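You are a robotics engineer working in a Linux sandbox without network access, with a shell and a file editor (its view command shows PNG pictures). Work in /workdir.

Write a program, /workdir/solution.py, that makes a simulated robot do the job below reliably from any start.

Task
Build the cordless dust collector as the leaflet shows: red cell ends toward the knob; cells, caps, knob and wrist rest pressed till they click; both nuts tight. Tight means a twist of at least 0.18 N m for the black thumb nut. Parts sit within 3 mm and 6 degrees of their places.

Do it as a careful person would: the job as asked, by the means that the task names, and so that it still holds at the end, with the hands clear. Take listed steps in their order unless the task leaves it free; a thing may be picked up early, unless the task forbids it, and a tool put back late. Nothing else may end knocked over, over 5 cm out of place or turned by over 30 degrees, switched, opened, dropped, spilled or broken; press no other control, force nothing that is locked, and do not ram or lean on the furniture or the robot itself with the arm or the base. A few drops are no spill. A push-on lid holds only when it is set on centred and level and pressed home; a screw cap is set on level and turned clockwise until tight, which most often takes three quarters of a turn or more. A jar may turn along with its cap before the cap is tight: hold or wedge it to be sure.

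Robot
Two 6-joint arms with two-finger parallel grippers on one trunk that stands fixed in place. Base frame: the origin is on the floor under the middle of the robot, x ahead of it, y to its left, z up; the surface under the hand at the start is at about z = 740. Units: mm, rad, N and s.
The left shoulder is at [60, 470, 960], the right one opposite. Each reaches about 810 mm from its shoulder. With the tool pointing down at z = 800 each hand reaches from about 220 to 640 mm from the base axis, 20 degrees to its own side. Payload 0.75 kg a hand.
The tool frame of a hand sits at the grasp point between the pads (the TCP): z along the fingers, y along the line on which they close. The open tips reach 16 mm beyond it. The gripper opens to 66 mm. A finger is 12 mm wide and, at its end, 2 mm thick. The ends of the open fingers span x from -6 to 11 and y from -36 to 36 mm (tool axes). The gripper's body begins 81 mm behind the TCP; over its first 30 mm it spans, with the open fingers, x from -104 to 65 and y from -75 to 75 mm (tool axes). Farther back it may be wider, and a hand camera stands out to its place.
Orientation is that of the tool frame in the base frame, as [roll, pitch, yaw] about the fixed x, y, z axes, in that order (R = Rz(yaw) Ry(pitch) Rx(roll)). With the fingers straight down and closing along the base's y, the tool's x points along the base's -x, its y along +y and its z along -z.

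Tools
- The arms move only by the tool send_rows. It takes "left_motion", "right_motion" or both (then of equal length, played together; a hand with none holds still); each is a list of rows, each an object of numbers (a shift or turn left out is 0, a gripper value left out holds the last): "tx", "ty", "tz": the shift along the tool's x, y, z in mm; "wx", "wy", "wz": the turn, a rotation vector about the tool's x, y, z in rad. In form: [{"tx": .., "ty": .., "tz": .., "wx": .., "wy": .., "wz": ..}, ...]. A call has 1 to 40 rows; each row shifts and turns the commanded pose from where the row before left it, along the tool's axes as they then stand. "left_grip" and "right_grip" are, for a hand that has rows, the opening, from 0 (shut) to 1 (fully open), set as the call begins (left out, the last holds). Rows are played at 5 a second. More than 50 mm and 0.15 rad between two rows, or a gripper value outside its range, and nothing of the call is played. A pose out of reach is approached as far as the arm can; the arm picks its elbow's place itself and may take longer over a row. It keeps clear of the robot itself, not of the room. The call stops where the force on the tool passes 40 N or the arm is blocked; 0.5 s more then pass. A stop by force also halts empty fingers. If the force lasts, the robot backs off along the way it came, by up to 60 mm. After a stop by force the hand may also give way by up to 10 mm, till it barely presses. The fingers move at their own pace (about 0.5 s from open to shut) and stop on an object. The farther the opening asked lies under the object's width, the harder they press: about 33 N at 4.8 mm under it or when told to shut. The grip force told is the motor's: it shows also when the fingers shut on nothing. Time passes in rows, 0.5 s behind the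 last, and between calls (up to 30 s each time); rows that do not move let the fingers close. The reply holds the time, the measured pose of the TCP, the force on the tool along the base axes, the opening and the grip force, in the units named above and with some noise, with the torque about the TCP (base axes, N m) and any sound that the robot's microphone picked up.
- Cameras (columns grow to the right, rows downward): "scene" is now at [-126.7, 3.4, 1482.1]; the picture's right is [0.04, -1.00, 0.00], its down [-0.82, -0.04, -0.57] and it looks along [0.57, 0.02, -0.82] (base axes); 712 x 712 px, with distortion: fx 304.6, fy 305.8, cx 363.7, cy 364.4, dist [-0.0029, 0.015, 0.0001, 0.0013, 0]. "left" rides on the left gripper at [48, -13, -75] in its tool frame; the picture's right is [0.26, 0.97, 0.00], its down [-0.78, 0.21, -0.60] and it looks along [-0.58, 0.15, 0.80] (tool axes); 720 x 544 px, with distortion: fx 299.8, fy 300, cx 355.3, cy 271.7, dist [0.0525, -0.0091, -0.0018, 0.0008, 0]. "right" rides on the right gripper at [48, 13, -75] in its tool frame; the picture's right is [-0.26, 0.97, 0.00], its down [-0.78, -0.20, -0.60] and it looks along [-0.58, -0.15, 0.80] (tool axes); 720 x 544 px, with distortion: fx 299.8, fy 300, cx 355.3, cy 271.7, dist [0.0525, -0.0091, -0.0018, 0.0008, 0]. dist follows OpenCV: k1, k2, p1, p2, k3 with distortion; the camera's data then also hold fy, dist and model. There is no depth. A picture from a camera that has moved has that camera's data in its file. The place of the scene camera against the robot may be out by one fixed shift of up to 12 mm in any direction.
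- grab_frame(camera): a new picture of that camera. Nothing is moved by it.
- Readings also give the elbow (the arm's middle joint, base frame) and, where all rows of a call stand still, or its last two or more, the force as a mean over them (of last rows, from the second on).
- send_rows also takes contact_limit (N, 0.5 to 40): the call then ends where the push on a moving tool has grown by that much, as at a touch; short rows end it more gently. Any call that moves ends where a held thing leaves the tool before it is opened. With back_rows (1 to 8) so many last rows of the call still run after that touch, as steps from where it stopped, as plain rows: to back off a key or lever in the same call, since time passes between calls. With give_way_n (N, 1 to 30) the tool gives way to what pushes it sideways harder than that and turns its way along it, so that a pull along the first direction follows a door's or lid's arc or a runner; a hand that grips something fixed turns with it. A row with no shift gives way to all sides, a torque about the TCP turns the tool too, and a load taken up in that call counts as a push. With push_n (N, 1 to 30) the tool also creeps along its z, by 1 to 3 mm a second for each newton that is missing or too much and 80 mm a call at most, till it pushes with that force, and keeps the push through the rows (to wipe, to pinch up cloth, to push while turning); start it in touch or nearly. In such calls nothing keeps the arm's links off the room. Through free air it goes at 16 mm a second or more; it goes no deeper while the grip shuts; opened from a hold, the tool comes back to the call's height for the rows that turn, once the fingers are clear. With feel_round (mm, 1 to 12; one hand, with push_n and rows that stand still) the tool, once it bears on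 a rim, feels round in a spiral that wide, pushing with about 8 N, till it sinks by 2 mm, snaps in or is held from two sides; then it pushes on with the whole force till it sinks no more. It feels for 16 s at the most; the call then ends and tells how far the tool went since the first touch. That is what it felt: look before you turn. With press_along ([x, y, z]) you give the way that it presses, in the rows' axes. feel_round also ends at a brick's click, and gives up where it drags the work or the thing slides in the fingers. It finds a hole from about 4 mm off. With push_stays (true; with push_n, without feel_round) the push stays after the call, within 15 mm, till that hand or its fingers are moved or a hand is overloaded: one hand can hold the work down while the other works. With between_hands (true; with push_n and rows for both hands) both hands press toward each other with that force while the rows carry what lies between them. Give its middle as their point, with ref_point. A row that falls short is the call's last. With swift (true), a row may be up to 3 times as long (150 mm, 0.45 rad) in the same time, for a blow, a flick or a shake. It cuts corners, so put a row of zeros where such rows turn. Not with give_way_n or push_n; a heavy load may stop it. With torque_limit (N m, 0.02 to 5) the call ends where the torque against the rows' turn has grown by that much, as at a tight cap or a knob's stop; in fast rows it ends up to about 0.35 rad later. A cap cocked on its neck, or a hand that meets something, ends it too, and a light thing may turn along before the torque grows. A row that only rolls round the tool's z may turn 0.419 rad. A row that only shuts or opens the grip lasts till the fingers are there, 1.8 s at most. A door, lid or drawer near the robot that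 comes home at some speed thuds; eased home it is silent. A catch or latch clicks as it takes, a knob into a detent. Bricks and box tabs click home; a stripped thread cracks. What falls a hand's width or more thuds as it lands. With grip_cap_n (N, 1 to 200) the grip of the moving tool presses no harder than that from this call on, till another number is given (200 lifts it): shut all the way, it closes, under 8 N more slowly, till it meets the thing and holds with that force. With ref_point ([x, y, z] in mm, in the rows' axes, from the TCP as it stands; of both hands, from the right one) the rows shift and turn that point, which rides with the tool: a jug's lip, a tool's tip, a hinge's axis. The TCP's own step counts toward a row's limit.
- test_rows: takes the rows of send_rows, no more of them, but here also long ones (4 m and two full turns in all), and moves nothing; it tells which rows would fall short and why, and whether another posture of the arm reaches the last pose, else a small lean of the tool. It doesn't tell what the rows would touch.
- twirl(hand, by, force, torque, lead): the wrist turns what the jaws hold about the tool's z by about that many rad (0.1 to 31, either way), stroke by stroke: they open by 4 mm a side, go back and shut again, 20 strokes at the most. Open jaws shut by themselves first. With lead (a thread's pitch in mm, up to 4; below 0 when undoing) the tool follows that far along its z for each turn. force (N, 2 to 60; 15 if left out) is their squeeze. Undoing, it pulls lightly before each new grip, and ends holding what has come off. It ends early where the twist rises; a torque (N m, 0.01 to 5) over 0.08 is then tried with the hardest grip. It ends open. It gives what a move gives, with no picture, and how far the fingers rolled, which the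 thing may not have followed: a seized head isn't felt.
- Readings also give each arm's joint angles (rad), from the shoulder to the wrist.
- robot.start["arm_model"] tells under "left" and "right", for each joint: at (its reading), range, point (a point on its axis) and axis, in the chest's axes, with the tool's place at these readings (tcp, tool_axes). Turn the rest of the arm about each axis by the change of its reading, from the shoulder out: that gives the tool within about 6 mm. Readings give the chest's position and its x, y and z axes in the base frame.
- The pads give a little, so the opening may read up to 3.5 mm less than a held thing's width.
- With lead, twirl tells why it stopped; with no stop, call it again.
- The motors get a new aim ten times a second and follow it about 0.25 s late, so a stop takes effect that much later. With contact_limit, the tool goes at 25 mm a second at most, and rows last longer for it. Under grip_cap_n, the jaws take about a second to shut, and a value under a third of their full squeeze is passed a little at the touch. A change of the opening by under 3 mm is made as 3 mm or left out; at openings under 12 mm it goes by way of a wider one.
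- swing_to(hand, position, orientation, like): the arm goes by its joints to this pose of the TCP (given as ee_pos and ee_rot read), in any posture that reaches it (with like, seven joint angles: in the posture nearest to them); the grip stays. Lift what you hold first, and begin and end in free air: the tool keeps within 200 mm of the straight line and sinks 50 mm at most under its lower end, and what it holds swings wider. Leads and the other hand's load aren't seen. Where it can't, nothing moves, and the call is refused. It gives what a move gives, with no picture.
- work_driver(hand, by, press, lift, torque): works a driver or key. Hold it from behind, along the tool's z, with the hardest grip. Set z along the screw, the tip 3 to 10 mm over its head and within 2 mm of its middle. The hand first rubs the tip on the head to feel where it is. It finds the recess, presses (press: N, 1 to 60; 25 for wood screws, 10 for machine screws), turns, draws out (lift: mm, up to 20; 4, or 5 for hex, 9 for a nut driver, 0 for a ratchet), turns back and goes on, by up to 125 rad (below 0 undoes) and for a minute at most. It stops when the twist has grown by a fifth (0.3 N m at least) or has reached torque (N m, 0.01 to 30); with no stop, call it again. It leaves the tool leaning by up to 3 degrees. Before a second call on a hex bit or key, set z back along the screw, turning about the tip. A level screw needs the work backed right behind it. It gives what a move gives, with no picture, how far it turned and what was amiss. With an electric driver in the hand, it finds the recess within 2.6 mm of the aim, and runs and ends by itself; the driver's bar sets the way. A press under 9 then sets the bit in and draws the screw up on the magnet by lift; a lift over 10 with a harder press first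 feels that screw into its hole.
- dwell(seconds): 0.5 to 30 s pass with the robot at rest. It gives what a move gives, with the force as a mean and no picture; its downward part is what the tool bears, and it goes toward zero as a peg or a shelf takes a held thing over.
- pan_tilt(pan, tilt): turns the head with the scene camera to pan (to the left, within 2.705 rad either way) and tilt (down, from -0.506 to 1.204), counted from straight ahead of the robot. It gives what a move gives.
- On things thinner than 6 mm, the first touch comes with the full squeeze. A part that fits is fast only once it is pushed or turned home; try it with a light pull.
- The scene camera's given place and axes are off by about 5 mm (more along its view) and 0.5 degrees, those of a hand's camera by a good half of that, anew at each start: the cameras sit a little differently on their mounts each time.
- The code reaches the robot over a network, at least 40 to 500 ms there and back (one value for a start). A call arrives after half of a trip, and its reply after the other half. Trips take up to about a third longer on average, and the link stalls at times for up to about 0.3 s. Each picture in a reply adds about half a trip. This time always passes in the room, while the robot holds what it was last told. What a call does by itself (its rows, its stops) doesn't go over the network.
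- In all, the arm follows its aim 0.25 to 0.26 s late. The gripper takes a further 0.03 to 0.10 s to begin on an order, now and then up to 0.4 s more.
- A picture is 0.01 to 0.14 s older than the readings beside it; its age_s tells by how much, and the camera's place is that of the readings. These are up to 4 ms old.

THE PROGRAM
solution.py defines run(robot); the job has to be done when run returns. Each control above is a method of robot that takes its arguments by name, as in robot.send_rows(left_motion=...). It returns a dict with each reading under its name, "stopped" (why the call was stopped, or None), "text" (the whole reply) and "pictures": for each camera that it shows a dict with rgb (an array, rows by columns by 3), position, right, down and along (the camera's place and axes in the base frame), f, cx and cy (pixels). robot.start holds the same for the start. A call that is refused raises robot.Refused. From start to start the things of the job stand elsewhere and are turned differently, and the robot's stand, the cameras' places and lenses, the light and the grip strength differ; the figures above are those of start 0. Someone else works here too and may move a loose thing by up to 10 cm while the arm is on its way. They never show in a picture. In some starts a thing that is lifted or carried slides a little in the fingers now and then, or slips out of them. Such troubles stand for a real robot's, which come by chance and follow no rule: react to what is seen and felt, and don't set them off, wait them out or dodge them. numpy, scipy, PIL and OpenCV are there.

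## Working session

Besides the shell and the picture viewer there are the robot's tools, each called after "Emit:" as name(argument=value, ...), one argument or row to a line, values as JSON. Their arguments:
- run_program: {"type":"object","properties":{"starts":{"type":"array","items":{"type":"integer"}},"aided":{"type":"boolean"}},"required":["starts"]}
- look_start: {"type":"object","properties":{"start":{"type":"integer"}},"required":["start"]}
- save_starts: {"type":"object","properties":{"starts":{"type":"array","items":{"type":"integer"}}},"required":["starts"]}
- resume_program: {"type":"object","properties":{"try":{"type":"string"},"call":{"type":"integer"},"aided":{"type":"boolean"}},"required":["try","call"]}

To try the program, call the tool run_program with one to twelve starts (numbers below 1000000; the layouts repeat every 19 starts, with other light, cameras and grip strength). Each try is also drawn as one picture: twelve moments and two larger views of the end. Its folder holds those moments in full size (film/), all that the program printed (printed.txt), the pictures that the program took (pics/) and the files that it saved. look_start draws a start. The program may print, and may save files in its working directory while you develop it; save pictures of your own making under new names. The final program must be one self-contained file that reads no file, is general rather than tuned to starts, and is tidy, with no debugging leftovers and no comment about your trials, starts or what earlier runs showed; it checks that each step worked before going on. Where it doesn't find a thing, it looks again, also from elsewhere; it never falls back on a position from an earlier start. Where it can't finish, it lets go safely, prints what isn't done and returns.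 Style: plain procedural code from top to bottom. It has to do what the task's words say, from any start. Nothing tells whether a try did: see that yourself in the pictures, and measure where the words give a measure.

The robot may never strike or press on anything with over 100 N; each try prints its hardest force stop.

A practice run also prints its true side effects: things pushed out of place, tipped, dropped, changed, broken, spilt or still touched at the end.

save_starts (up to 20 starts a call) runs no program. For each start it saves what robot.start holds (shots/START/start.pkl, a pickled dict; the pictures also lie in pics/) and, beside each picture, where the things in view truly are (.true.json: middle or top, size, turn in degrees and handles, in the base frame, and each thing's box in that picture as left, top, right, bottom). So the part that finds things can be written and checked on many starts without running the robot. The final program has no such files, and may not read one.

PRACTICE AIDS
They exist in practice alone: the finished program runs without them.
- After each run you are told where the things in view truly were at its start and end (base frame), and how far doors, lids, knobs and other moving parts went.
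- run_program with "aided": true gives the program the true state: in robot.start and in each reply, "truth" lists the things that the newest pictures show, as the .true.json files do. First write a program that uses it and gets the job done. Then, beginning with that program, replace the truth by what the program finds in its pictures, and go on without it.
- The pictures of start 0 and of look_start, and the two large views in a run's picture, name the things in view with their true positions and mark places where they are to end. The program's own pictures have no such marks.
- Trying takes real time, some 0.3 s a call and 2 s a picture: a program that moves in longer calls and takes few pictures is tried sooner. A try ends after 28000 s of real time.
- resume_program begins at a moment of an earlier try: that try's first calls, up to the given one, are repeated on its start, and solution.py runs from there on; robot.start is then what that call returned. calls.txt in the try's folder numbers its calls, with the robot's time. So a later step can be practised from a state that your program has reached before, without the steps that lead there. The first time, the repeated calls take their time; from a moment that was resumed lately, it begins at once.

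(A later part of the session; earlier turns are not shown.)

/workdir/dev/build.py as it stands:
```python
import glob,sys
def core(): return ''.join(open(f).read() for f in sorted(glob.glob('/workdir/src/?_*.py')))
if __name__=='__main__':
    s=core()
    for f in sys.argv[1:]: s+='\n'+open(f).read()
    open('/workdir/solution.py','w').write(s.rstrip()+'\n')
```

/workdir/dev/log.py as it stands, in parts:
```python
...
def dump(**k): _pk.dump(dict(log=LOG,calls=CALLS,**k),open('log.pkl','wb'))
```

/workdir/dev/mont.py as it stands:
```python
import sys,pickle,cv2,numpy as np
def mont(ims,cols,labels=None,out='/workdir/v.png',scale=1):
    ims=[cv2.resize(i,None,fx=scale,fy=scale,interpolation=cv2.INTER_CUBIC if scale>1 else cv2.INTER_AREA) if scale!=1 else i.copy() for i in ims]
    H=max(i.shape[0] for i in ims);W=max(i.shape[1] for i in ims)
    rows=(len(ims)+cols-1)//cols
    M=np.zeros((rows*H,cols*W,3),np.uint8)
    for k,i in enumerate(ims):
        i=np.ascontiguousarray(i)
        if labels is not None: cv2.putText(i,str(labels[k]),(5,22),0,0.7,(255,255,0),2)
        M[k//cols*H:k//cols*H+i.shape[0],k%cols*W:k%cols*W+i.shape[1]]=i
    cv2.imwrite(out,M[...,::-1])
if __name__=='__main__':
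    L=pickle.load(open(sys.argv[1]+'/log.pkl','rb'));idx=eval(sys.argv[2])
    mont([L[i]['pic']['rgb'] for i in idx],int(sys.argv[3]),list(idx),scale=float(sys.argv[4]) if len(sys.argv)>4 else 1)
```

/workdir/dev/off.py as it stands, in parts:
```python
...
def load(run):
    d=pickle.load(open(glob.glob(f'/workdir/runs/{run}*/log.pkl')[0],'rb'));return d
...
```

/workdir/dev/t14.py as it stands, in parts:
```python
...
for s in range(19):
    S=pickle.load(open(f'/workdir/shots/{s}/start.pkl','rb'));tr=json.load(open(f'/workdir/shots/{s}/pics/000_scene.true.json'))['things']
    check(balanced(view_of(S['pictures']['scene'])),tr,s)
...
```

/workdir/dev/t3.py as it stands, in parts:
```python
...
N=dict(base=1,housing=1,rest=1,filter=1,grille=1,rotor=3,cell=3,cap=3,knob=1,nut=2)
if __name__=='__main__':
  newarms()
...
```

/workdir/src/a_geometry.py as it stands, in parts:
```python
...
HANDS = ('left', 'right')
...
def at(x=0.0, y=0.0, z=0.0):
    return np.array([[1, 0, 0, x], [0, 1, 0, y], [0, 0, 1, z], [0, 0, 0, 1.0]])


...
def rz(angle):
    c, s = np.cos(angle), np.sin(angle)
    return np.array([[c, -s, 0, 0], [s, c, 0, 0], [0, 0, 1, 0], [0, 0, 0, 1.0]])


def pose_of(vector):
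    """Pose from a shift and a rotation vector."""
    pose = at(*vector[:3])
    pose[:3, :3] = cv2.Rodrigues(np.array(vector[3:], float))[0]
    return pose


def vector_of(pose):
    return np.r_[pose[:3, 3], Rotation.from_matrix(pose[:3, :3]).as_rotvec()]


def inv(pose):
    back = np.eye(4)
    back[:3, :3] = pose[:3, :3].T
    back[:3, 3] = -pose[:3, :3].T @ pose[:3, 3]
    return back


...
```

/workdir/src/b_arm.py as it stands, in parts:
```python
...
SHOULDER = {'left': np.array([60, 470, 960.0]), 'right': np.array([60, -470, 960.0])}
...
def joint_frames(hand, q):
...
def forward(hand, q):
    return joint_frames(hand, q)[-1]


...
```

Emit:
run_program(
  starts=[20,21,22,23,24,25,26,27,28,29,30,31],
)

```text
start 20: the program ran to its end; ended at 80 s after 34 calls; force stops 0; side effects: none; picture: runs/009_start20/film.png
truly, at the start (base frame, mm): collector base middle [473.0, 14.0, 793.0], turned -6.0 degrees; fan rotor middle [599.0, -219.0, 753.0], turned -91.0 degrees; fan rotor middle [598.0, -307.0, 753.0], turned -91.0 degrees; fan rotor middle [597.0, -395.0, 753.0], turned -91.0 degrees; fan housing middle [588.0, 303.0, 780.0], turned -87.0 degrees; pleated filter middle [476.0, 298.0, 764.0], turned -87.0 degrees; collector grille middle [368.0, 293.0, 760.0], turned -87.0 degrees; rotor cap middle [524.0, -198.0, 751.0], turned -91.0 degrees; rotor cap middle [524.0, -242.0, 751.0], turned -91.0 degrees; rotor cap middle [523.0, -285.0, 751.0], turned -91.0 degrees; battery cell middle [452.0, -218.0, 757.0], turned -91.0 degrees; battery cell middle [451.0, -306.0, 757.0], turned -91.0 degrees; battery cell middle [450.0, -394.0, 757.0], turned -91.0 degrees; black thumb nut middle [501.0, -421.0, 751.0], turned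 -60.0 degrees; black thumb nut middle [534.0, -361.0, 751.0], turned -133.0 degrees; wrist rest middle [363.0, -305.0, 767.0], turned -91.0 degrees
truly, at the end (base frame, mm): collector base middle [473.0, 14.0, 793.0], turned -6.0 degrees; fan rotor middle [599.0, -219.0, 753.0], turned -91.0 degrees; fan rotor middle [598.0, -307.0, 753.0], turned -91.0 degrees; fan rotor middle [597.0, -395.0, 753.0], turned -91.0 degrees; fan housing middle [588.0, 303.0, 780.0], turned -87.0 degrees; pleated filter middle [476.0, 298.0, 764.0], turned -87.0 degrees; collector grille middle [368.0, 293.0, 760.0], turned -87.0 degrees; rotor cap middle [524.0, -198.0, 751.0], turned -91.0 degrees; rotor cap middle [524.0, -242.0, 751.0], turned -91.0 degrees; rotor cap middle [523.0, -285.0, 751.0], turned -91.0 degrees; battery cell middle [452.0, -218.0, 757.0], turned -91.0 degrees; battery cell middle [451.0, -306.0, 757.0], turned -91.0 degrees; battery cell middle [450.0, -394.0, 757.0], turned -91.0 degrees; black thumb nut middle [501.0, -421.0, 751.0], turned -60.0 degrees; black thumb nut middle [534.0, -361.0, 751.0], turned -133.0 degrees; wrist rest middle [363.0, -305.0, 767.0], turned -91.0 degrees
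10 [0.57 0.67 0.37 0.67 0.46 0.53] [477.79  11.86]

start 21: the program ran to its end; ended at 86 s after 34 calls; force stops 0; side effects: none; picture: runs/009_start21/film.png
truly, at the start (base frame, mm): collector base middle [425.0, 92.0, 793.0], turned -174.0 degrees; fan rotor middle [515.0, -86.0, 749.0], turned 49.0 degrees; fan rotor middle [547.0, -259.0, 753.0], turned -90.0 degrees; fan rotor middle [547.0, -347.0, 753.0], turned -90.0 degrees; fan housing middle [536.0, 365.0, 780.0], turned -88.0 degrees; pleated filter middle [424.0, 361.0, 764.0], turned -88.0 degrees; collector grille middle [316.0, 356.0, 760.0], turned -88.0 degrees; rotor cap middle [472.0, -152.0, 751.0], turned -90.0 degrees; rotor cap middle [472.0, -195.0, 751.0], turned -90.0 degrees; rotor cap middle [472.0, -238.0, 751.0], turned -90.0 degrees; battery cell middle [400.0, -172.0, 757.0], turned -90.0 degrees; battery cell middle [400.0, -260.0, 757.0], turned -90.0 degrees; battery cell middle [400.0, -348.0, 757.0], turned -90.0 degrees; black thumb nut middle [472.0, -282.0, 751.0], turned -90.0 degrees; black thumb nut middle [472.0, -325.0, 751.0], turned -90.0 degrees; wrist rest middle [312.0, -260.0, 767.0], turned -90.0 degrees
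truly, at the end (base frame, mm): collector base middle [425.0, 92.0, 793.0], turned -174.0 degrees; fan rotor middle [515.0, -86.0, 749.0], turned 49.0 degrees; fan rotor middle [547.0, -259.0, 753.0], turned -90.0 degrees; fan rotor middle [547.0, -347.0, 753.0], turned -90.0 degrees; fan housing middle [536.0, 365.0, 780.0], turned -88.0 degrees; pleated filter middle [424.0, 361.0, 764.0], turned -88.0 degrees; collector grille middle [316.0, 356.0, 760.0], turned -88.0 degrees; rotor cap middle [472.0, -152.0, 751.0], turned -90.0 degrees; rotor cap middle [472.0, -195.0, 751.0], turned -90.0 degrees; rotor cap middle [472.0, -238.0, 751.0], turned -90.0 degrees; battery cell middle [400.0, -172.0, 757.0], turned -90.0 degrees; battery cell middle [400.0, -260.0, 757.0], turned -90.0 degrees; battery cell middle [400.0, -348.0, 757.0], turned -90.0 degrees; black thumb nut middle [472.0, -282.0, 751.0], turned -90.0 degrees; black thumb nut middle [472.0, -325.0, 751.0], turned -90.0 degrees; wrist rest middle [312.0, -260.0, 767.0], turned -90.0 degrees
10 [0.9  0.6  0.48 0.93 0.48 0.71] [426.01  91.11]

start 22: the program ran to its end; ended at 83 s after 34 calls; force stops 0; side effects: none; picture: runs/009_start22/film.png
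truly, at the start (base frame, mm): collector base middle [414.0, 76.0, 793.0], turned 5.0 degrees; fan rotor middle [607.0, -77.0, 749.0], turned -83.0 degrees; fan rotor middle [644.0, -281.0, 749.0], turned -57.0 degrees; fan rotor middle [547.0, -347.0, 753.0], turned -90.0 degrees; fan housing middle [545.0, 338.0, 780.0], turned -90.0 degrees; pleated filter middle [433.0, 338.0, 764.0], turned -90.0 degrees; collector grille middle [325.0, 338.0, 760.0], turned -90.0 degrees; rotor cap middle [472.0, -152.0, 751.0], turned -90.0 degrees; rotor cap middle [472.0, -195.0, 751.0], turned -90.0 degrees; rotor cap middle [472.0, -238.0, 751.0], turned -90.0 degrees; battery cell middle [400.0, -172.0, 757.0], turned -90.0 degrees; battery cell middle [400.0, -260.0, 757.0], turned -90.0 degrees; battery cell middle [497.0, -437.0, 749.0], turned -25.0 degrees; black thumb nut middle [427.0, -340.0, 751.0], turned -33.0 degrees; black thumb nut middle [370.0, -337.0, 751.0], turned 82.0 degrees; wrist rest middle [312.0, -260.0, 767.0], turned -90.0 degrees
truly, at the end (base frame, mm): collector base middle [414.0, 76.0, 793.0], turned 5.0 degrees; fan rotor middle [607.0, -77.0, 749.0], turned -83.0 degrees; fan rotor middle [644.0, -281.0, 749.0], turned -57.0 degrees; fan rotor middle [547.0, -347.0, 753.0], turned -90.0 degrees; fan housing middle [545.0, 338.0, 780.0], turned -90.0 degrees; pleated filter middle [433.0, 338.0, 764.0], turned -90.0 degrees; collector grille middle [325.0, 338.0, 760.0], turned -90.0 degrees; rotor cap middle [472.0, -152.0, 751.0], turned -90.0 degrees; rotor cap middle [472.0, -195.0, 751.0], turned -90.0 degrees; rotor cap middle [472.0, -238.0, 751.0], turned -90.0 degrees; battery cell middle [400.0, -172.0, 757.0], turned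 -90.0 degrees; battery cell middle [400.0, -260.0, 757.0], turned -90.0 degrees; battery cell middle [497.0, -437.0, 749.0], turned -25.0 degrees; black thumb nut middle [427.0, -340.0, 751.0], turned -33.0 degrees; black thumb nut middle [370.0, -337.0, 751.0], turned 82.0 degrees; wrist rest middle [312.0, -260.0, 767.0], turned -90.0 degrees
10 [0.55 0.47 0.41 0.7  0.53 0.61] [414.21  74.32]

start 23: the program ran to its end; ended at 83 s after 34 calls; force stops 0; side effects: none; picture: runs/009_start23/film.png
truly, at the start (base frame, mm): collector base middle [464.0, -9.0, 793.0], turned -169.0 degrees; fan rotor middle [616.0, -185.0, 749.0], turned 61.0 degrees; fan rotor middle [696.0, -333.0, 749.0], turned -77.0 degrees; fan rotor middle [597.0, -447.0, 753.0], turned -90.0 degrees; fan housing middle [592.0, 260.0, 780.0], turned -90.0 degrees; pleated filter middle [480.0, 260.0, 764.0], turned -90.0 degrees; collector grille middle [372.0, 260.0, 760.0], turned -90.0 degrees; rotor cap middle [522.0, -252.0, 751.0], turned -90.0 degrees; rotor cap middle [522.0, -295.0, 751.0], turned -90.0 degrees; rotor cap middle [522.0, -338.0, 751.0], turned -90.0 degrees; battery cell middle [450.0, -272.0, 757.0], turned -90.0 degrees; battery cell middle [450.0, -360.0, 757.0], turned -90.0 degrees; battery cell middle [450.0, -448.0, 757.0], turned -90.0 degrees; black thumb nut middle [522.0, -382.0, 751.0], turned -90.0 degrees; black thumb nut middle [491.0, -518.0, 747.0], turned 147.0 degrees; wrist rest middle [362.0, -360.0, 767.0], turned -90.0 degrees
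truly, at the end (base frame, mm): collector base middle [464.0, -9.0, 793.0], turned -169.0 degrees; fan rotor middle [616.0, -185.0, 749.0], turned 61.0 degrees; fan rotor middle [696.0, -333.0, 749.0], turned -77.0 degrees; fan rotor middle [597.0, -447.0, 753.0], turned -90.0 degrees; fan housing middle [592.0, 260.0, 780.0], turned -90.0 degrees; pleated filter middle [480.0, 260.0, 764.0], turned -90.0 degrees; collector grille middle [372.0, 260.0, 760.0], turned -90.0 degrees; rotor cap middle [522.0, -252.0, 751.0], turned -90.0 degrees; rotor cap middle [522.0, -295.0, 751.0], turned -90.0 degrees; rotor cap middle [522.0, -338.0, 751.0], turned -90.0 degrees; battery cell middle [450.0, -272.0, 757.0], turned -90.0 degrees; battery cell middle [450.0, -360.0, 757.0], turned -90.0 degrees; battery cell middle [450.0, -448.0, 757.0], turned -90.0 degrees; black thumb nut middle [522.0, -382.0, 751.0], turned -90.0 degrees; black thumb nut middle [491.0, -518.0, 747.0], turned 147.0 degrees; wrist rest middle [362.0, -360.0, 767.0], turned -90.0 degrees
10 [0.72 0.4  0.57 0.85 0.62 0.68] [463.16 -11.92]

start 24: the program ran to its end; ended at 84 s after 34 calls; force stops 0; side effects: none; picture: runs/009_start24/film.png
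truly, at the start (base frame, mm): collector base middle [479.0, 121.0, 793.0], turned 7.0 degrees; fan rotor middle [588.0, -147.0, 753.0], turned -4.0 degrees; fan rotor middle [695.0, -209.0, 749.0], turned -163.0 degrees; fan rotor middle [597.0, -297.0, 753.0], turned -90.0 degrees; fan housing middle [602.0, 405.0, 780.0], turned -91.0 degrees; pleated filter middle [490.0, 406.0, 764.0], turned -91.0 degrees; collector grille middle [382.0, 408.0, 760.0], turned -91.0 degrees; rotor cap middle [522.0, -102.0, 751.0], turned -90.0 degrees; rotor cap middle [522.0, -145.0, 751.0], turned -90.0 degrees; rotor cap middle [522.0, -188.0, 751.0], turned -90.0 degrees; battery cell middle [450.0, -122.0, 757.0], turned -90.0 degrees; battery cell middle [451.0, -210.0, 757.0], turned -90.0 degrees; battery cell middle [429.0, -305.0, 753.0], turned -135.0 degrees; black thumb nut middle [514.0, -252.0, 751.0], turned 29.0 degrees; black thumb nut middle [581.0, -367.0, 747.0], turned -28.0 degrees; wrist rest middle [362.0, -210.0, 767.0], turned -90.0 degrees
truly, at the end (base frame, mm): collector base middle [479.0, 121.0, 793.0], turned 7.0 degrees; fan rotor middle [588.0, -147.0, 753.0], turned -4.0 degrees; fan rotor middle [695.0, -209.0, 749.0], turned -163.0 degrees; fan rotor middle [597.0, -297.0, 753.0], turned -90.0 degrees; fan housing middle [602.0, 405.0, 780.0], turned -91.0 degrees; pleated filter middle [490.0, 406.0, 764.0], turned -91.0 degrees; collector grille middle [382.0, 408.0, 760.0], turned -91.0 degrees; rotor cap middle [522.0, -102.0, 751.0], turned -90.0 degrees; rotor cap middle [522.0, -145.0, 751.0], turned -90.0 degrees; rotor cap middle [522.0, -188.0, 751.0], turned -90.0 degrees; battery cell middle [450.0, -122.0, 757.0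], turned -90.0 degrees; battery cell middle [451.0, -210.0, 757.0], turned -90.0 degrees; battery cell middle [429.0, -305.0, 753.0], turned -135.0 degrees; black thumb nut middle [514.0, -252.0, 751.0], turned 29.0 degrees; black thumb nut middle [581.0, -367.0, 747.0], turned -28.0 degrees; wrist rest middle [362.0, -210.0, 767.0], turned -90.0 degrees
10 [0.89 0.2  0.7  0.51 0.52 0.6 ] [482.38 124.09]

start 25: the program ran to its end; ended at 83 s after 34 calls; force stops 0; side effects: none; picture: runs/009_start25/film.png
truly, at the start (base frame, mm): collector base middle [488.0, 145.0, 793.0], turned -86.0 degrees; fan rotor middle [694.0, -142.0, 749.0], turned -99.0 degrees; fan rotor middle [597.0, -159.0, 753.0], turned -90.0 degrees; fan rotor middle [597.0, -247.0, 753.0], turned -90.0 degrees; fan housing middle [593.0, 448.0, 780.0], turned -92.0 degrees; pleated filter middle [481.0, 453.0, 764.0], turned -92.0 degrees; collector grille middle [373.0, 457.0, 760.0], turned -92.0 degrees; rotor cap middle [522.0, -52.0, 751.0], turned -90.0 degrees; rotor cap middle [522.0, -95.0, 751.0], turned -90.0 degrees; rotor cap middle [522.0, -138.0, 751.0], turned -90.0 degrees; battery cell middle [450.0, -72.0, 757.0], turned -90.0 degrees; battery cell middle [450.0, -160.0, 757.0], turned -90.0 degrees; battery cell middle [450.0, -248.0, 757.0], turned -90.0 degrees; black thumb nut middle [522.0, -182.0, 751.0], turned -90.0 degrees; black thumb nut middle [522.0, -225.0, 751.0], turned -90.0 degrees; wrist rest middle [362.0, -160.0, 767.0], turned -90.0 degrees
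truly, at the end (base frame, mm): collector base middle [488.0, 145.0, 793.0], turned -86.0 degrees; fan rotor middle [694.0, -142.0, 749.0], turned -99.0 degrees; fan rotor middle [597.0, -159.0, 753.0], turned -90.0 degrees; fan rotor middle [597.0, -247.0, 753.0], turned -90.0 degrees; fan housing middle [593.0, 448.0, 780.0], turned -92.0 degrees; pleated filter middle [481.0, 453.0, 764.0], turned -92.0 degrees; collector grille middle [373.0, 457.0, 760.0], turned -92.0 degrees; rotor cap middle [522.0, -52.0, 751.0], turned -90.0 degrees; rotor cap middle [522.0, -95.0, 751.0], turned -90.0 degrees; rotor cap middle [522.0, -138.0, 751.0], turned -90.0 degrees; battery cell middle [450.0, -72.0, 757.0], turned -90.0 degrees; battery cell middle [450.0, -160.0, 757.0], turned -90.0 degrees; battery cell middle [450.0, -248.0, 757.0], turned -90.0 degrees; black thumb nut middle [522.0, -182.0, 751.0], turned -90.0 degrees; black thumb nut middle [522.0, -225.0, 751.0], turned -90.0 degrees; wrist rest middle [362.0, -160.0, 767.0], turned -90.0 degrees
10 [0.85 1.14 0.3  0.59 0.7  0.85] [502.25 143.44]

start 26: the program ran to its end; ended at 82 s after 34 calls; force stops 0; side effects: none; picture: runs/009_start26/film.png
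truly, at the start (base frame, mm): collector base middle [450.0, -49.0, 793.0], turned -89.0 degrees; fan rotor middle [613.0, -266.0, 753.0], turned -92.0 degrees; fan rotor middle [611.0, -354.0, 753.0], turned -92.0 degrees; fan rotor middle [608.0, -442.0, 753.0], turned -92.0 degrees; fan housing middle [603.0, 264.0, 780.0], turned -89.0 degrees; pleated filter middle [491.0, 262.0, 764.0], turned -89.0 degrees; collector grille middle [383.0, 260.0, 760.0], turned -89.0 degrees; rotor cap middle [539.0, -245.0, 751.0], turned -92.0 degrees; rotor cap middle [538.0, -288.0, 751.0], turned -92.0 degrees; rotor cap middle [536.0, -331.0, 751.0], turned -92.0 degrees; battery cell middle [467.0, -263.0, 757.0], turned -92.0 degrees; battery cell middle [464.0, -351.0, 757.0], turned -92.0 degrees; battery cell middle [434.0, -517.0, 749.0], turned 178.0 degrees; black thumb nut middle [535.0, -375.0, 751.0], turned -92.0 degrees; black thumb nut middle [510.0, -425.0, 751.0], turned -69.0 degrees; wrist rest middle [376.0, -349.0, 767.0], turned -92.0 degrees
truly, at the end (base frame, mm): collector base middle [450.0, -49.0, 793.0], turned -89.0 degrees; fan rotor middle [613.0, -266.0, 753.0], turned -92.0 degrees; fan rotor middle [611.0, -354.0, 753.0], turned -92.0 degrees; fan rotor middle [608.0, -442.0, 753.0], turned -92.0 degrees; fan housing middle [603.0, 264.0, 780.0], turned -89.0 degrees; pleated filter middle [491.0, 262.0, 764.0], turned -89.0 degrees; collector grille middle [383.0, 260.0, 760.0], turned -89.0 degrees; rotor cap middle [539.0, -245.0, 751.0], turned -92.0 degrees; rotor cap middle [538.0, -288.0, 751.0], turned -92.0 degrees; rotor cap middle [536.0, -331.0, 751.0], turned -92.0 degrees; battery cell middle [467.0, -263.0, 757.0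], turned -92.0 degrees; battery cell middle [464.0, -351.0, 757.0], turned -92.0 degrees; battery cell middle [434.0, -517.0, 749.0], turned 178.0 degrees; black thumb nut middle [535.0, -375.0, 751.0], turned -92.0 degrees; black thumb nut middle [510.0, -425.0, 751.0], turned -69.0 degrees; wrist rest middle [376.0, -349.0, 767.0], turned -92.0 degrees
10 [1.   0.61 0.53 0.74 1.43 0.66] [443.53 -47.9 ]

start 27: the program ran to its end; ended at 82 s after 34 calls; force stops 0; side effects: none; picture: runs/009_start27/film.png
truly, at the start (base frame, mm): collector base middle [424.0, 142.0, 793.0], turned -163.0 degrees; fan rotor middle [643.0, -118.0, 749.0], turned -10.0 degrees; fan rotor middle [547.0, -159.0, 753.0], turned -90.0 degrees; fan rotor middle [547.0, -247.0, 753.0], turned -90.0 degrees; fan housing middle [538.0, 447.0, 780.0], turned -92.0 degrees; pleated filter middle [426.0, 451.0, 764.0], turned -92.0 degrees; collector grille middle [318.0, 455.0, 760.0], turned -92.0 degrees; rotor cap middle [472.0, -52.0, 751.0], turned -90.0 degrees; rotor cap middle [472.0, -95.0, 751.0], turned -90.0 degrees; rotor cap middle [472.0, -138.0, 751.0], turned -90.0 degrees; battery cell middle [400.0, -72.0, 757.0], turned -90.0 degrees; battery cell middle [400.0, -160.0, 757.0], turned -90.0 degrees; battery cell middle [401.0, -248.0, 757.0], turned -90.0 degrees; black thumb nut middle [472.0, -181.0, 751.0], turned -90.0 degrees; black thumb nut middle [472.0, -225.0, 751.0], turned -90.0 degrees; wrist rest middle [312.0, -160.0, 767.0], turned -90.0 degrees
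truly, at the end (base frame, mm): collector base middle [424.0, 142.0, 793.0], turned -163.0 degrees; fan rotor middle [643.0, -118.0, 749.0], turned -10.0 degrees; fan rotor middle [547.0, -159.0, 753.0], turned -90.0 degrees; fan rotor middle [547.0, -247.0, 753.0], turned -90.0 degrees; fan housing middle [538.0, 447.0, 780.0], turned -92.0 degrees; pleated filter middle [426.0, 451.0, 764.0], turned -92.0 degrees; collector grille middle [318.0, 455.0, 760.0], turned -92.0 degrees; rotor cap middle [472.0, -52.0, 751.0], turned -90.0 degrees; rotor cap middle [472.0, -95.0, 751.0], turned -90.0 degrees; rotor cap middle [472.0, -138.0, 751.0], turned -90.0 degrees; battery cell middle [400.0, -72.0, 757.0], turned -90.0 degrees; battery cell middle [400.0, -160.0, 757.0], turned -90.0 degrees; battery cell middle [401.0, -248.0, 757.0], turned -90.0 degrees; black thumb nut middle [472.0, -181.0, 751.0], turned -90.0 degrees; black thumb nut middle [472.0, -225.0, 751.0], turned -90.0 degrees; wrist rest middle [312.0, -160.0, 767.0], turned -90.0 degrees
10 [0.84 0.51 0.65 0.58 0.69 0.66] [428.3  138.49]

start 28: the program ran to its end; ended at 80 s after 34 calls; force stops 0; side effects: none; picture: runs/009_start28/film.png
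truly, at the start (base frame, mm): collector base middle [460.0, 1.0, 793.0], turned -175.0 degrees; fan rotor middle [691.0, -335.0, 749.0], turned 86.0 degrees; fan rotor middle [587.0, -296.0, 753.0], turned -88.0 degrees; fan rotor middle [590.0, -384.0, 753.0], turned -88.0 degrees; fan housing middle [591.0, 286.0, 780.0], turned -96.0 degrees; pleated filter middle [479.0, 298.0, 764.0], turned -96.0 degrees; collector grille middle [372.0, 310.0, 760.0], turned -96.0 degrees; rotor cap middle [509.0, -191.0, 751.0], turned -88.0 degrees; rotor cap middle [510.0, -234.0, 751.0], turned -88.0 degrees; rotor cap middle [511.0, -277.0, 751.0], turned -88.0 degrees; battery cell middle [438.0, -213.0, 757.0], turned -88.0 degrees; battery cell middle [440.0, -301.0, 757.0], turned -88.0 degrees; battery cell middle [443.0, -389.0, 757.0], turned -88.0 degrees; black thumb nut middle [513.0, -321.0, 751.0], turned -88.0 degrees; black thumb nut middle [514.0, -364.0, 751.0], turned -88.0 degrees; wrist rest middle [352.0, -304.0, 767.0], turned -88.0 degrees
truly, at the end (base frame, mm): collector base middle [460.0, 1.0, 793.0], turned -175.0 degrees; fan rotor middle [691.0, -335.0, 749.0], turned 86.0 degrees; fan rotor middle [587.0, -296.0, 753.0], turned -88.0 degrees; fan rotor middle [590.0, -384.0, 753.0], turned -88.0 degrees; fan housing middle [591.0, 286.0, 780.0], turned -96.0 degrees; pleated filter middle [479.0, 298.0, 764.0], turned -96.0 degrees; collector grille middle [372.0, 310.0, 760.0], turned -96.0 degrees; rotor cap middle [509.0, -191.0, 751.0], turned -88.0 degrees; rotor cap middle [510.0, -234.0, 751.0], turned -88.0 degrees; rotor cap middle [511.0, -277.0, 751.0], turned -88.0 degrees; battery cell middle [438.0, -213.0, 757.0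], turned -88.0 degrees; battery cell middle [440.0, -301.0, 757.0], turned -88.0 degrees; battery cell middle [443.0, -389.0, 757.0], turned -88.0 degrees; black thumb nut middle [513.0, -321.0, 751.0], turned -88.0 degrees; black thumb nut middle [514.0, -364.0, 751.0], turned -88.0 degrees; wrist rest middle [352.0, -304.0, 767.0], turned -88.0 degrees
10 [0.65 0.75 0.46 0.68 0.55 0.5 ] [461.16   7.54]

start 29: the program ran to its end; ended at 81 s after 34 calls; force stops 0; side effects: none; picture: runs/009_start29/film.png
truly, at the start (base frame, mm): collector base middle [533.0, -11.0, 793.0], turned -1.0 degrees; fan rotor middle [746.0, -387.0, 749.0], turned -169.0 degrees; fan rotor middle [649.0, -306.0, 753.0], turned -5.0 degrees; fan rotor middle [647.0, -447.0, 753.0], turned -90.0 degrees; fan housing middle [652.0, 250.0, 780.0], turned -94.0 degrees; pleated filter middle [540.0, 258.0, 764.0], turned -94.0 degrees; collector grille middle [433.0, 265.0, 760.0], turned -94.0 degrees; rotor cap middle [572.0, -252.0, 751.0], turned -90.0 degrees; rotor cap middle [572.0, -295.0, 751.0], turned -90.0 degrees; rotor cap middle [572.0, -338.0, 751.0], turned -90.0 degrees; battery cell middle [500.0, -272.0, 757.0], turned -90.0 degrees; battery cell middle [500.0, -360.0, 757.0], turned -90.0 degrees; battery cell middle [500.0, -448.0, 757.0], turned -90.0 degrees; black thumb nut middle [572.0, -382.0, 751.0], turned -90.0 degrees; black thumb nut middle [549.0, -438.0, 751.0], turned 170.0 degrees; wrist rest middle [412.0, -360.0, 767.0], turned -90.0 degrees
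truly, at the end (base frame, mm): collector base middle [533.0, -11.0, 793.0], turned -1.0 degrees; fan rotor middle [746.0, -387.0, 749.0], turned -169.0 degrees; fan rotor middle [649.0, -306.0, 753.0], turned -5.0 degrees; fan rotor middle [647.0, -447.0, 753.0], turned -90.0 degrees; fan housing middle [652.0, 250.0, 780.0], turned -94.0 degrees; pleated filter middle [540.0, 258.0, 764.0], turned -94.0 degrees; collector grille middle [433.0, 265.0, 760.0], turned -94.0 degrees; rotor cap middle [572.0, -252.0, 751.0], turned -90.0 degrees; rotor cap middle [572.0, -295.0, 751.0], turned -90.0 degrees; rotor cap middle [572.0, -338.0, 751.0], turned -90.0 degrees; battery cell middle [500.0, -272.0, 757.0], turned -90.0 degrees; battery cell middle [500.0, -360.0, 757.0], turned -90.0 degrees; battery cell middle [500.0, -448.0, 757.0], turned -90.0 degrees; black thumb nut middle [572.0, -382.0, 751.0], turned -90.0 degrees; black thumb nut middle [549.0, -438.0, 751.0], turned 170.0 degrees; wrist rest middle [412.0, -360.0, 767.0], turned -90.0 degrees
10 [0.56 0.44 0.35 0.37 0.55 0.74] [535.52  -1.6 ]

start 30: the program ran to its end; ended at 87 s after 34 calls; force stops 0; side effects: none; picture: runs/009_start30/film.png
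truly, at the start (base frame, mm): collector base middle [485.0, 38.0, 793.0], turned 91.0 degrees; fan rotor middle [647.0, -171.0, 753.0], turned -90.0 degrees; fan rotor middle [647.0, -259.0, 753.0], turned -90.0 degrees; fan rotor middle [647.0, -347.0, 753.0], turned -90.0 degrees; fan housing middle [646.0, 374.0, 780.0], turned -85.0 degrees; pleated filter middle [541.0, 315.0, 763.0], turned 87.0 degrees; collector grille middle [426.0, 357.0, 760.0], turned -85.0 degrees; rotor cap middle [572.0, -152.0, 751.0], turned -90.0 degrees; rotor cap middle [572.0, -195.0, 751.0], turned -90.0 degrees; rotor cap middle [572.0, -238.0, 751.0], turned -90.0 degrees; battery cell middle [500.0, -172.0, 757.0], turned -90.0 degrees; battery cell middle [500.0, -260.0, 757.0], turned -90.0 degrees; battery cell middle [511.0, -357.0, 753.0], turned -35.0 degrees; black thumb nut middle [572.0, -282.0, 751.0], turned -90.0 degrees; black thumb nut middle [609.0, -419.0, 747.0], turned 37.0 degrees; wrist rest middle [412.0, -260.0, 767.0], turned -90.0 degrees
truly, at the end (base frame, mm): collector base middle [485.0, 38.0, 793.0], turned 91.0 degrees; fan rotor middle [647.0, -171.0, 753.0], turned -90.0 degrees; fan rotor middle [647.0, -259.0, 753.0], turned -90.0 degrees; fan rotor middle [647.0, -347.0, 753.0], turned -90.0 degrees; fan housing middle [646.0, 374.0, 780.0], turned -85.0 degrees; pleated filter middle [541.0, 315.0, 763.0], turned 87.0 degrees; collector grille middle [426.0, 357.0, 760.0], turned -85.0 degrees; rotor cap middle [572.0, -152.0, 751.0], turned -90.0 degrees; rotor cap middle [572.0, -195.0, 751.0], turned -90.0 degrees; rotor cap middle [572.0, -238.0, 751.0], turned -90.0 degrees; battery cell middle [500.0, -172.0, 757.0], turned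 -90.0 degrees; battery cell middle [500.0, -260.0, 757.0], turned -90.0 degrees; battery cell middle [511.0, -357.0, 753.0], turned -35.0 degrees; black thumb nut middle [572.0, -282.0, 751.0], turned -90.0 degrees; black thumb nut middle [609.0, -419.0, 747.0], turned 37.0 degrees; wrist rest middle [412.0, -260.0, 767.0], turned -90.0 degrees
10 [0.78 0.28 1.12 0.46 0.43 0.83] [490.98  40.27]

start 31: the program ran to its end; ended at 85 s after 34 calls; force stops 0; side effects: none; picture: runs/009_start31/film.png
truly, at the start (base frame, mm): collector base middle [442.0, -28.0, 793.0], turned 4.0 degrees; fan rotor middle [700.0, -345.0, 749.0], turned 95.0 degrees; fan rotor middle [597.0, -309.0, 753.0], turned -90.0 degrees; fan rotor middle [597.0, -397.0, 753.0], turned -90.0 degrees; fan housing middle [599.0, 316.0, 780.0], turned -89.0 degrees; pleated filter middle [487.0, 313.0, 764.0], turned -89.0 degrees; collector grille middle [379.0, 310.0, 760.0], turned -89.0 degrees; rotor cap middle [522.0, -202.0, 751.0], turned -90.0 degrees; rotor cap middle [522.0, -245.0, 751.0], turned -90.0 degrees; rotor cap middle [522.0, -288.0, 751.0], turned -90.0 degrees; battery cell middle [450.0, -222.0, 757.0], turned -90.0 degrees; battery cell middle [450.0, -310.0, 757.0], turned -90.0 degrees; battery cell middle [450.0, -398.0, 757.0], turned -90.0 degrees; black thumb nut middle [513.0, -358.0, 751.0], turned -51.0 degrees; black thumb nut middle [393.0, -469.0, 747.0], turned 22.0 degrees; wrist rest middle [362.0, -310.0, 767.0], turned -90.0 degrees
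truly, at the end (base frame, mm): collector base middle [442.0, -28.0, 793.0], turned 4.0 degrees; fan rotor middle [700.0, -345.0, 749.0], turned 95.0 degrees; fan rotor middle [597.0, -309.0, 753.0], turned -90.0 degrees; fan rotor middle [597.0, -397.0, 753.0], turned -90.0 degrees; fan housing middle [599.0, 316.0, 780.0], turned -89.0 degrees; pleated filter middle [487.0, 313.0, 764.0], turned -89.0 degrees; collector grille middle [379.0, 310.0, 760.0], turned -89.0 degrees; rotor cap middle [522.0, -202.0, 751.0], turned -90.0 degrees; rotor cap middle [522.0, -245.0, 751.0], turned -90.0 degrees; rotor cap middle [522.0, -288.0, 751.0], turned -90.0 degrees; battery cell middle [450.0, -222.0, 757.0], turned -90.0 degrees; battery cell middle [450.0, -310.0, 757.0], turned -90.0 degrees; battery cell middle [450.0, -398.0, 757.0], turned -90.0 degrees; black thumb nut middle [513.0, -358.0, 751.0], turned -51.0 degrees; black thumb nut middle [393.0, -469.0, 747.0], turned 22.0 degrees; wrist rest middle [362.0, -310.0, 767.0], turned -90.0 degrees
10 [0.64 0.72 0.34 1.23 1.03 1.12] [443.11 -25.57]
```

```bash
cd /workdir/dev && cat > t15.py <<'E'
from off import *
import re
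TR={s:json.load(open(f'/workdir/shots/{s}/pics/000_scene.true.json'))['things'] for s in range(19)}
def sight(d):
    S=[];first={}
    for l in d['log']:
        h=l['view']['hand']
        if h and l['fits'] and l['fits'][0]['share']>.7 and l['fits'][0]['count']>70:
            S.append((h,l['view']['q'],inv(l['view']['camera'])@l['fits'][0]['pose']));first[h]=l['arms'][h]['mount'];b0=l['things'][0]['pose']
    return S,first,b0
def cal(S,first,b0,sd,bsd=15,loss='soft_l1'):
    def unpack(v):
        return at(v[0],v[1])@b0@rz(v[2]),{h:(v[3+9*i:9+9*i],pose_of(np.r_[0,0,0,v[9+9*i:12+9*i]])@first[h]) for i,h in enumerate(HANDS)}
    def errors(v):
        p,f=unpack(v)
        m=[vector_of(inv(forward(h,q+f[h][0]))@p@inv(seen)@inv(f[h][1])) for h,q,seen in S]
        return np.r_[np.ravel(m/np.repeat([.5,.0025],3)),v/np.r_[bsd,bsd,.1,(sd+[.007]*3)*2]]
    r=least_squares(errors,np.zeros(21),loss=loss,f_scale=2,x_scale=np.r_[1,1,[.003]*19]);C=np.sqrt(np.diag(np.linalg.inv(r.jac.T@r.jac)))
    return unpack(r.x)[0],r,C
if __name__=='__main__':
  for s in range(20,32):
    d=load(f'009_start{s}');S,first,b0=sight(d);t=np.array([x for x in TR[s%19] if x['name']=='collector base'][0]['centre'])
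    p,r,C=cal(S,first,b0,[.05]*6);b1=b0.copy();b1[:2,3]=t[:2];p2,r2,_=cal(S,first,b1,[.05]*6,.3)
    print(s,'scene',b0[:2,3]-t[:2],'cal',p[:2,3]-t[:2],'sd',C[:2],'cost %.1f %.1f'%(r.cost,r2.cost),r.nfev,np.degrees(r2.x[3:9]),np.degrees(r2.x[12:18]))
E
python3 t15.py
```

```text
20 scene [-3.  6.] cal [ 4.79 -2.14] sd [0.67 0.62] cost 14.4 38.3 14 [ 0.11 -0.81  1.19  0.66 -2.14 -0.81] [-0.7  -0.17 -0.21  1.59  0.55 -2.02]
21 scene [-1. 14.] cal [ 1.01 -0.89] sd [0.77 0.67] cost 26.5 27.4 24 [-0.53 -0.47  0.4   1.61 -0.08 -1.9 ] [ 2.07  0.39 -0.14 -5.08 -1.3   3.69]
22 scene [-6. -4.] cal [ 0.21 -1.68] sd [0.78 0.63] cost 14.8 17.5 11 [ 0.1  -0.2  -0.22  0.4   0.21  0.44] [ 0.79  0.28 -0.44 -2.37  0.43  1.01]
23 scene [-2.  5.] cal [-0.84 -2.92] sd [0.61 0.58] cost 21.6 31.0 18 [-0.15 -0.58  0.81  1.01 -1.17 -1.26] [-0.88  0.11 -0.64  1.    2.13  2.6 ]
24 scene [13. -1.] cal [3.38 3.09] sd [0.85 0.96] cost 15.8 22.1 15 [-1.07 -0.64  0.8   2.8  -0.68  1.68] [ 0.43 -1.48  2.58 -0.5  -2.4   0.94]
25 scene [-4.  7.] cal [14.25 -1.56] sd [0.82 0.87] cost 30.3 106.2 19 [-1.49 -0.74  0.9   4.33 -3.02  3.54] [-1.09 -0.34  0.78  1.93 -1.54 -1.05]
26 scene [-14.  -3.] cal [-6.47  1.1 ] sd [0.74 0.6 ] cost 24.5 51.8 19 [ 1.67  0.72 -0.72 -5.07  1.04  0.53] [ 0.3   0.51 -0.79 -1.09  1.67  2.54]
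27 scene [12.  5.] cal [ 4.3  -2.51] sd [0.77 0.72] cost 16.6 30.8 15 [ 0.75 -1.16  1.86 -0.09 -3.52 -2.12] [-0.2  -0.11 -0.45  0.07  1.46  2.86]
28 scene [ 0. -3.] cal [1.16 6.54] sd [0.67 0.62] cost 18.0 49.9 15 [-1.75 -0.47  0.19  2.43  2.4   0.19] [ 1.76 -0.36  0.85 -2.38 -2.79 -2.08]
29 scene [ 3. -5.] cal [2.52 9.4 ] sd [0.74 0.77] cost 15.5 63.3 16 [-0.23  0.17 -0.53 -0.99  1.8   3.77] [ 1.23 -0.92  1.52 -0.95 -2.93 -1.99]
30 scene [-15.   4.] cal [5.98 2.27] sd [0.71 0.67] cost 19.9 45.1 15 [-0.93 -0.76  0.9   2.46 -1.03  2.  ] [ 1.09 -0.87  1.38 -1.45 -2.62 -0.26]
31 scene [-6.  0.] cal [1.11 2.43] sd [0.71 0.6 ] cost 29.9 36.5 13 [-0.11 -0.   -0.06  0.01  0.27  5.56] [-1.66 -0.5   0.08  4.56  0.96 -0.85]
```

```bash
cd /workdir/dev && cat > t16.py <<'E'
from t15 import *
data=[]
for s in range(20,32):
    d=load(f'009_start{s}');S,first,b0=sight(d);t=np.array([x for x in TR[s%19] if x['name']=='collector base'][0]['centre'])
    p,r,C=cal(S,first,b0,[.05]*6);p[:2,3]=t[:2]
    for h in HANDS: data.append((s,h,[(q,seen) for hh,q,seen in S if hh==h],first[h],p))
    if s<23: print(d['calls'][0]['reply'].get('chest position'),d['calls'][0]['reply'].get('chest axes'))
pickle.dump(data,open('cal12.pkl','wb'))
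G={'shift':[10,10,10],'tilt':[.02,.02],'mountt':[5,5,5],'scale':[.03],'links':[5,5,5],'flex':[.03,.03,.03],'gain':[.02]*6,'z':[10],'xy':[10,10]}
def solve(e,groups):
    s,h,S,first,p=e;sd=np.concatenate([[.05]*6,[.007]*3,[.3,.3,.003]]+[G[g] for g in groups])
    def errors(u):
        v=u*sd;X={g:np.zeros(len(G[g])) for g in G};i=12
        for g in groups: X[g]=v[i:i+len(G[g])];i+=len(G[g])
        M=pose_of(np.r_[X['mountt'],v[6:9]])@first;B=at(v[9],v[10])@p@rz(v[11]);out=[]
        for q,seen in S:
            qq=q+v[:6]+X['gain']*(q-[0,0,1,0,1.3,0]);qq=qq+np.array([0,X['flex'][0]*np.sin(q[1]+.2),X['flex'][1]*np.sin(q[1]+q[2]),0,X['flex'][2]*np.sin(q[1]+q[2]+q[4]),0])
            F=joint_frames(h,qq);T=at(*(X['links'][0]*F[2][:3,2]*0+X['links'][0]*F[1][:3,2]+X['links'][1]*F[2][:3,2]+X['links'][2]*F[6][:3,2]))@F[6]
            T=at(*SHOULDER[h])@pose_of(np.r_[X['shift']+np.r_[X['xy'],X['z']],X['tilt'],0])@at(*-SHOULDER[h])@T
            sn=seen.copy();sn[2,3]*=1+X['scale'][0]
            out.append(vector_of(inv(T)@B@inv(sn)@inv(M))/np.repeat([.5,.0025],3))
        return np.r_[np.ravel(out),u]
    r=least_squares(errors,np.zeros(len(sd)),method='lm');return r.cost,r.x*sd
if __name__=='__main__':
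  for groups in ([],['shift'],['xy'],['z'],['tilt'],['mountt'],['scale'],['links'],['flex'],['gain']):
    R=[solve(e,groups) for e in data];X=np.array([r[1][12:] for r in R]);print(groups,'cost %.1f'%np.mean([r[0] for r in R]),'max %.1f'%np.max([r[0] for r in R]),'mean',X.mean(0)*(1 if groups and G[groups[0]][0]>1 else 100),'sd',X.std(0)*(1 if groups and G[groups[0]][0]>1 else 100))
E
python3 t16.py
```

```text
[-0.0, -0.0, 959.9] [[1.0, 0.0, 0.0], [0.0, 1.0, 0.0], [0.0, 0.0, 1.0]]
[0.1, -0.1, 960.0] [[1.0, 0.0, 0.0], [0.0, 1.0, 0.0], [0.0, 0.0, 1.0]]
[-0.1, -0.1, 960.1] [[1.0, 0.0, 0.0], [0.0, 1.0, 0.0], [0.0, 0.0, 1.0]]
[] cost 31.6 max 158.5 mean [] sd []
['shift'] cost 9.2 max 15.8 mean [-1.06 -1.33 -1.13] sd [3.61 4.25 2.52]
['xy'] cost 10.0 max 17.3 mean [-1.16 -1.58] sd [3.6 4.5]
['z'] cost 25.2 max 153.9 mean [-2.59] sd [6.76]
['tilt'] cost 30.4 max 158.2 mean [-0.08 -0.18] sd [0.39 0.62]
['mountt'] cost 21.2 max 115.3 mean [ 0.55  0.23 -0.08] sd [0.27 0.2  4.73]
['scale'] cost 27.4 max 158.0 mean [-0.43] sd [0.26]
['links'] cost 14.7 max 53.5 mean [ 0.26 -1.58 -1.26] sd [6.83 4.22 2.79]
['flex'] cost 20.5 max 63.8 mean [0.02 1.89 0.07] sd [0.6  4.28 1.52]
['gain'] cost 15.6 max 37.3 mean [-0.51 -0.31 -0.53  0.43 -0.12  0.05] sd [0.74 1.21 1.47 0.46 0.75 0.04]
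```

```bash
cd /workdir/dev && cat > t17.py <<'E'
from t16 import *
for groups in (['shift','tilt'],['shift','links'],['shift','flex'],['shift','gain'],['shift','mountt'],['shift','scale']):
    R=[solve(e,groups) for e in data];X=np.array([r[1][15:] for r in R]);k=(1 if G[groups[1]][0]>1 else 100);print(groups,'cost %.1f'%np.mean([r[0] for r in R]),'max %.1f'%np.max([r[0] for r in R]),'mean',X.mean(0)*k,'sd',X.std(0)*k)
for e in data:
    c,x=solve(e,['shift']);print(e[0],e[1],'%.1f'%c,np.degrees(x[:6]),x[12:])
E
python3 t17.py
```

```text
[-0.0, -0.0, 959.9] [[1.0, 0.0, 0.0], [0.0, 1.0, 0.0], [0.0, 0.0, 1.0]]
[0.1, -0.1, 960.0] [[1.0, 0.0, 0.0], [0.0, 1.0, 0.0], [0.0, 0.0, 1.0]]
[-0.1, -0.1, 960.1] [[1.0, 0.0, 0.0], [0.0, 1.0, 0.0], [0.0, 0.0, 1.0]]
['shift', 'tilt'] cost 7.9 max 13.9 mean [-0.12 -0.2 ] sd [0.38 0.6 ]
['shift', 'links'] cost 8.3 max 15.2 mean [-0.66  0.53 -1.16] sd [0.74 1.15 2.94]
['shift', 'flex'] cost 8.0 max 13.7 mean [0.63 0.37 0.49] sd [0.35 0.83 0.72]
['shift', 'gain'] cost 7.0 max 12.9 mean [-0.55  0.31 -0.14  0.4  -0.27  0.06] sd [0.61 0.35 0.38 0.42 0.43 0.04]
['shift', 'mountt'] cost 5.3 max 10.3 mean [ 0.53  0.22 -1.18] sd [0.22 0.2  1.71]
['shift', 'scale'] cost 6.2 max 11.4 mean [-0.41] sd [0.19]
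20 left 4.6 [ 0.31 -0.27  0.12  0.61 -1.72 -0.62] [-2.62  4.19 -0.84]
20 right 6.9 [-0.54 -0.17 -0.58  1.54  0.88 -1.83] [-0.96 -0.91 -2.04]
21 left 14.6 [-0.69 -0.34  0.26  1.64 -0.09 -2.06] [-1.61 -0.3   0.35]
21 right 13.2 [ 1.54  0.08  0.18 -4.85 -1.34  3.07] [-4.09  3.54 -1.33]
22 left 7.7 [ 0.26 -0.08 -0.62  0.38  0.45  0.53] [ 0.29  2.22 -1.08]
22 right 6.7 [ 0.91 -0.16 -0.15 -2.44  0.61  1.23] [ 1.58  1.14 -2.62]
23 left 6.4 [ 0.28 -0.41  0.38  0.91 -0.98 -0.85] [ 2.51  4.44 -0.8 ]
23 right 15.5 [-0.64 -0.03 -0.05  0.93  1.75  2.88] [2.5  0.54 1.87]
24 left 4.3 [-1.34 -0.45  0.65  2.79 -0.74  1.75] [-2.59 -1.64  0.88]
24 right 8.3 [ 1.02 -0.7  -0.48 -0.63 -0.17  1.2 ] [ 3.7  -6.26 -8.3 ]
25 left 10.7 [-1.34  0.16 -0.64  4.28 -2.47  3.77] [-12.44   4.38  -0.28]
25 right 14.5 [-0.29 -0.01 -0.44  1.5  -0.71 -0.19] [-2.34 -5.68 -3.24]
26 left 6.7 [ 1.15  0.09  0.43 -4.99  0.6   0.23] [-0.12 -5.96  0.21]
26 right 11.9 [ 0.24 -0.06 -0.2  -1.05  1.69  2.27] [ 3.71  2.18 -1.94]
27 left 6.8 [ 0.68 -0.33  0.96 -0.08 -3.47 -2.13] [-4.14  2.6   2.05]
27 right 9.3 [-0.43 -0.13 -0.55  0.21  1.56  2.52] [-2.48  1.28 -0.74]
28 left 6.6 [-1.82 -0.76  0.56  2.43  2.35  0.18] [ 0.15 -5.31 -0.63]
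28 right 11.9 [ 1.95  0.01 -0.2  -2.4  -2.2  -1.98] [-0.07 -7.02 -2.15]
29 left 6.4 [-0.46 -0.57  0.17 -0.97  1.89  3.68] [-0.28 -8.07 -3.42]
29 right 8.2 [ 1.52 -0.28 -0.44 -1.   -1.73 -1.87] [-1.05 -9.53 -4.42]
30 left 6.4 [-1.25 -0.01  0.64  2.49 -1.54  1.92] [-5.88 -0.72  5.46]
30 right 8.8 [ 0.89 -0.14 -0.2  -1.25 -1.87 -0.81] [-5.19 -2.55 -1.48]
31 left 9.0 [ 0.32 -0.08  0.08 -0.11  0.24  6.04] [3.29 1.38 0.03]
31 right 15.8 [-1.07 -0.32 -0.73  4.45  1.42 -0.29] [ 2.56 -5.83 -2.64]
```

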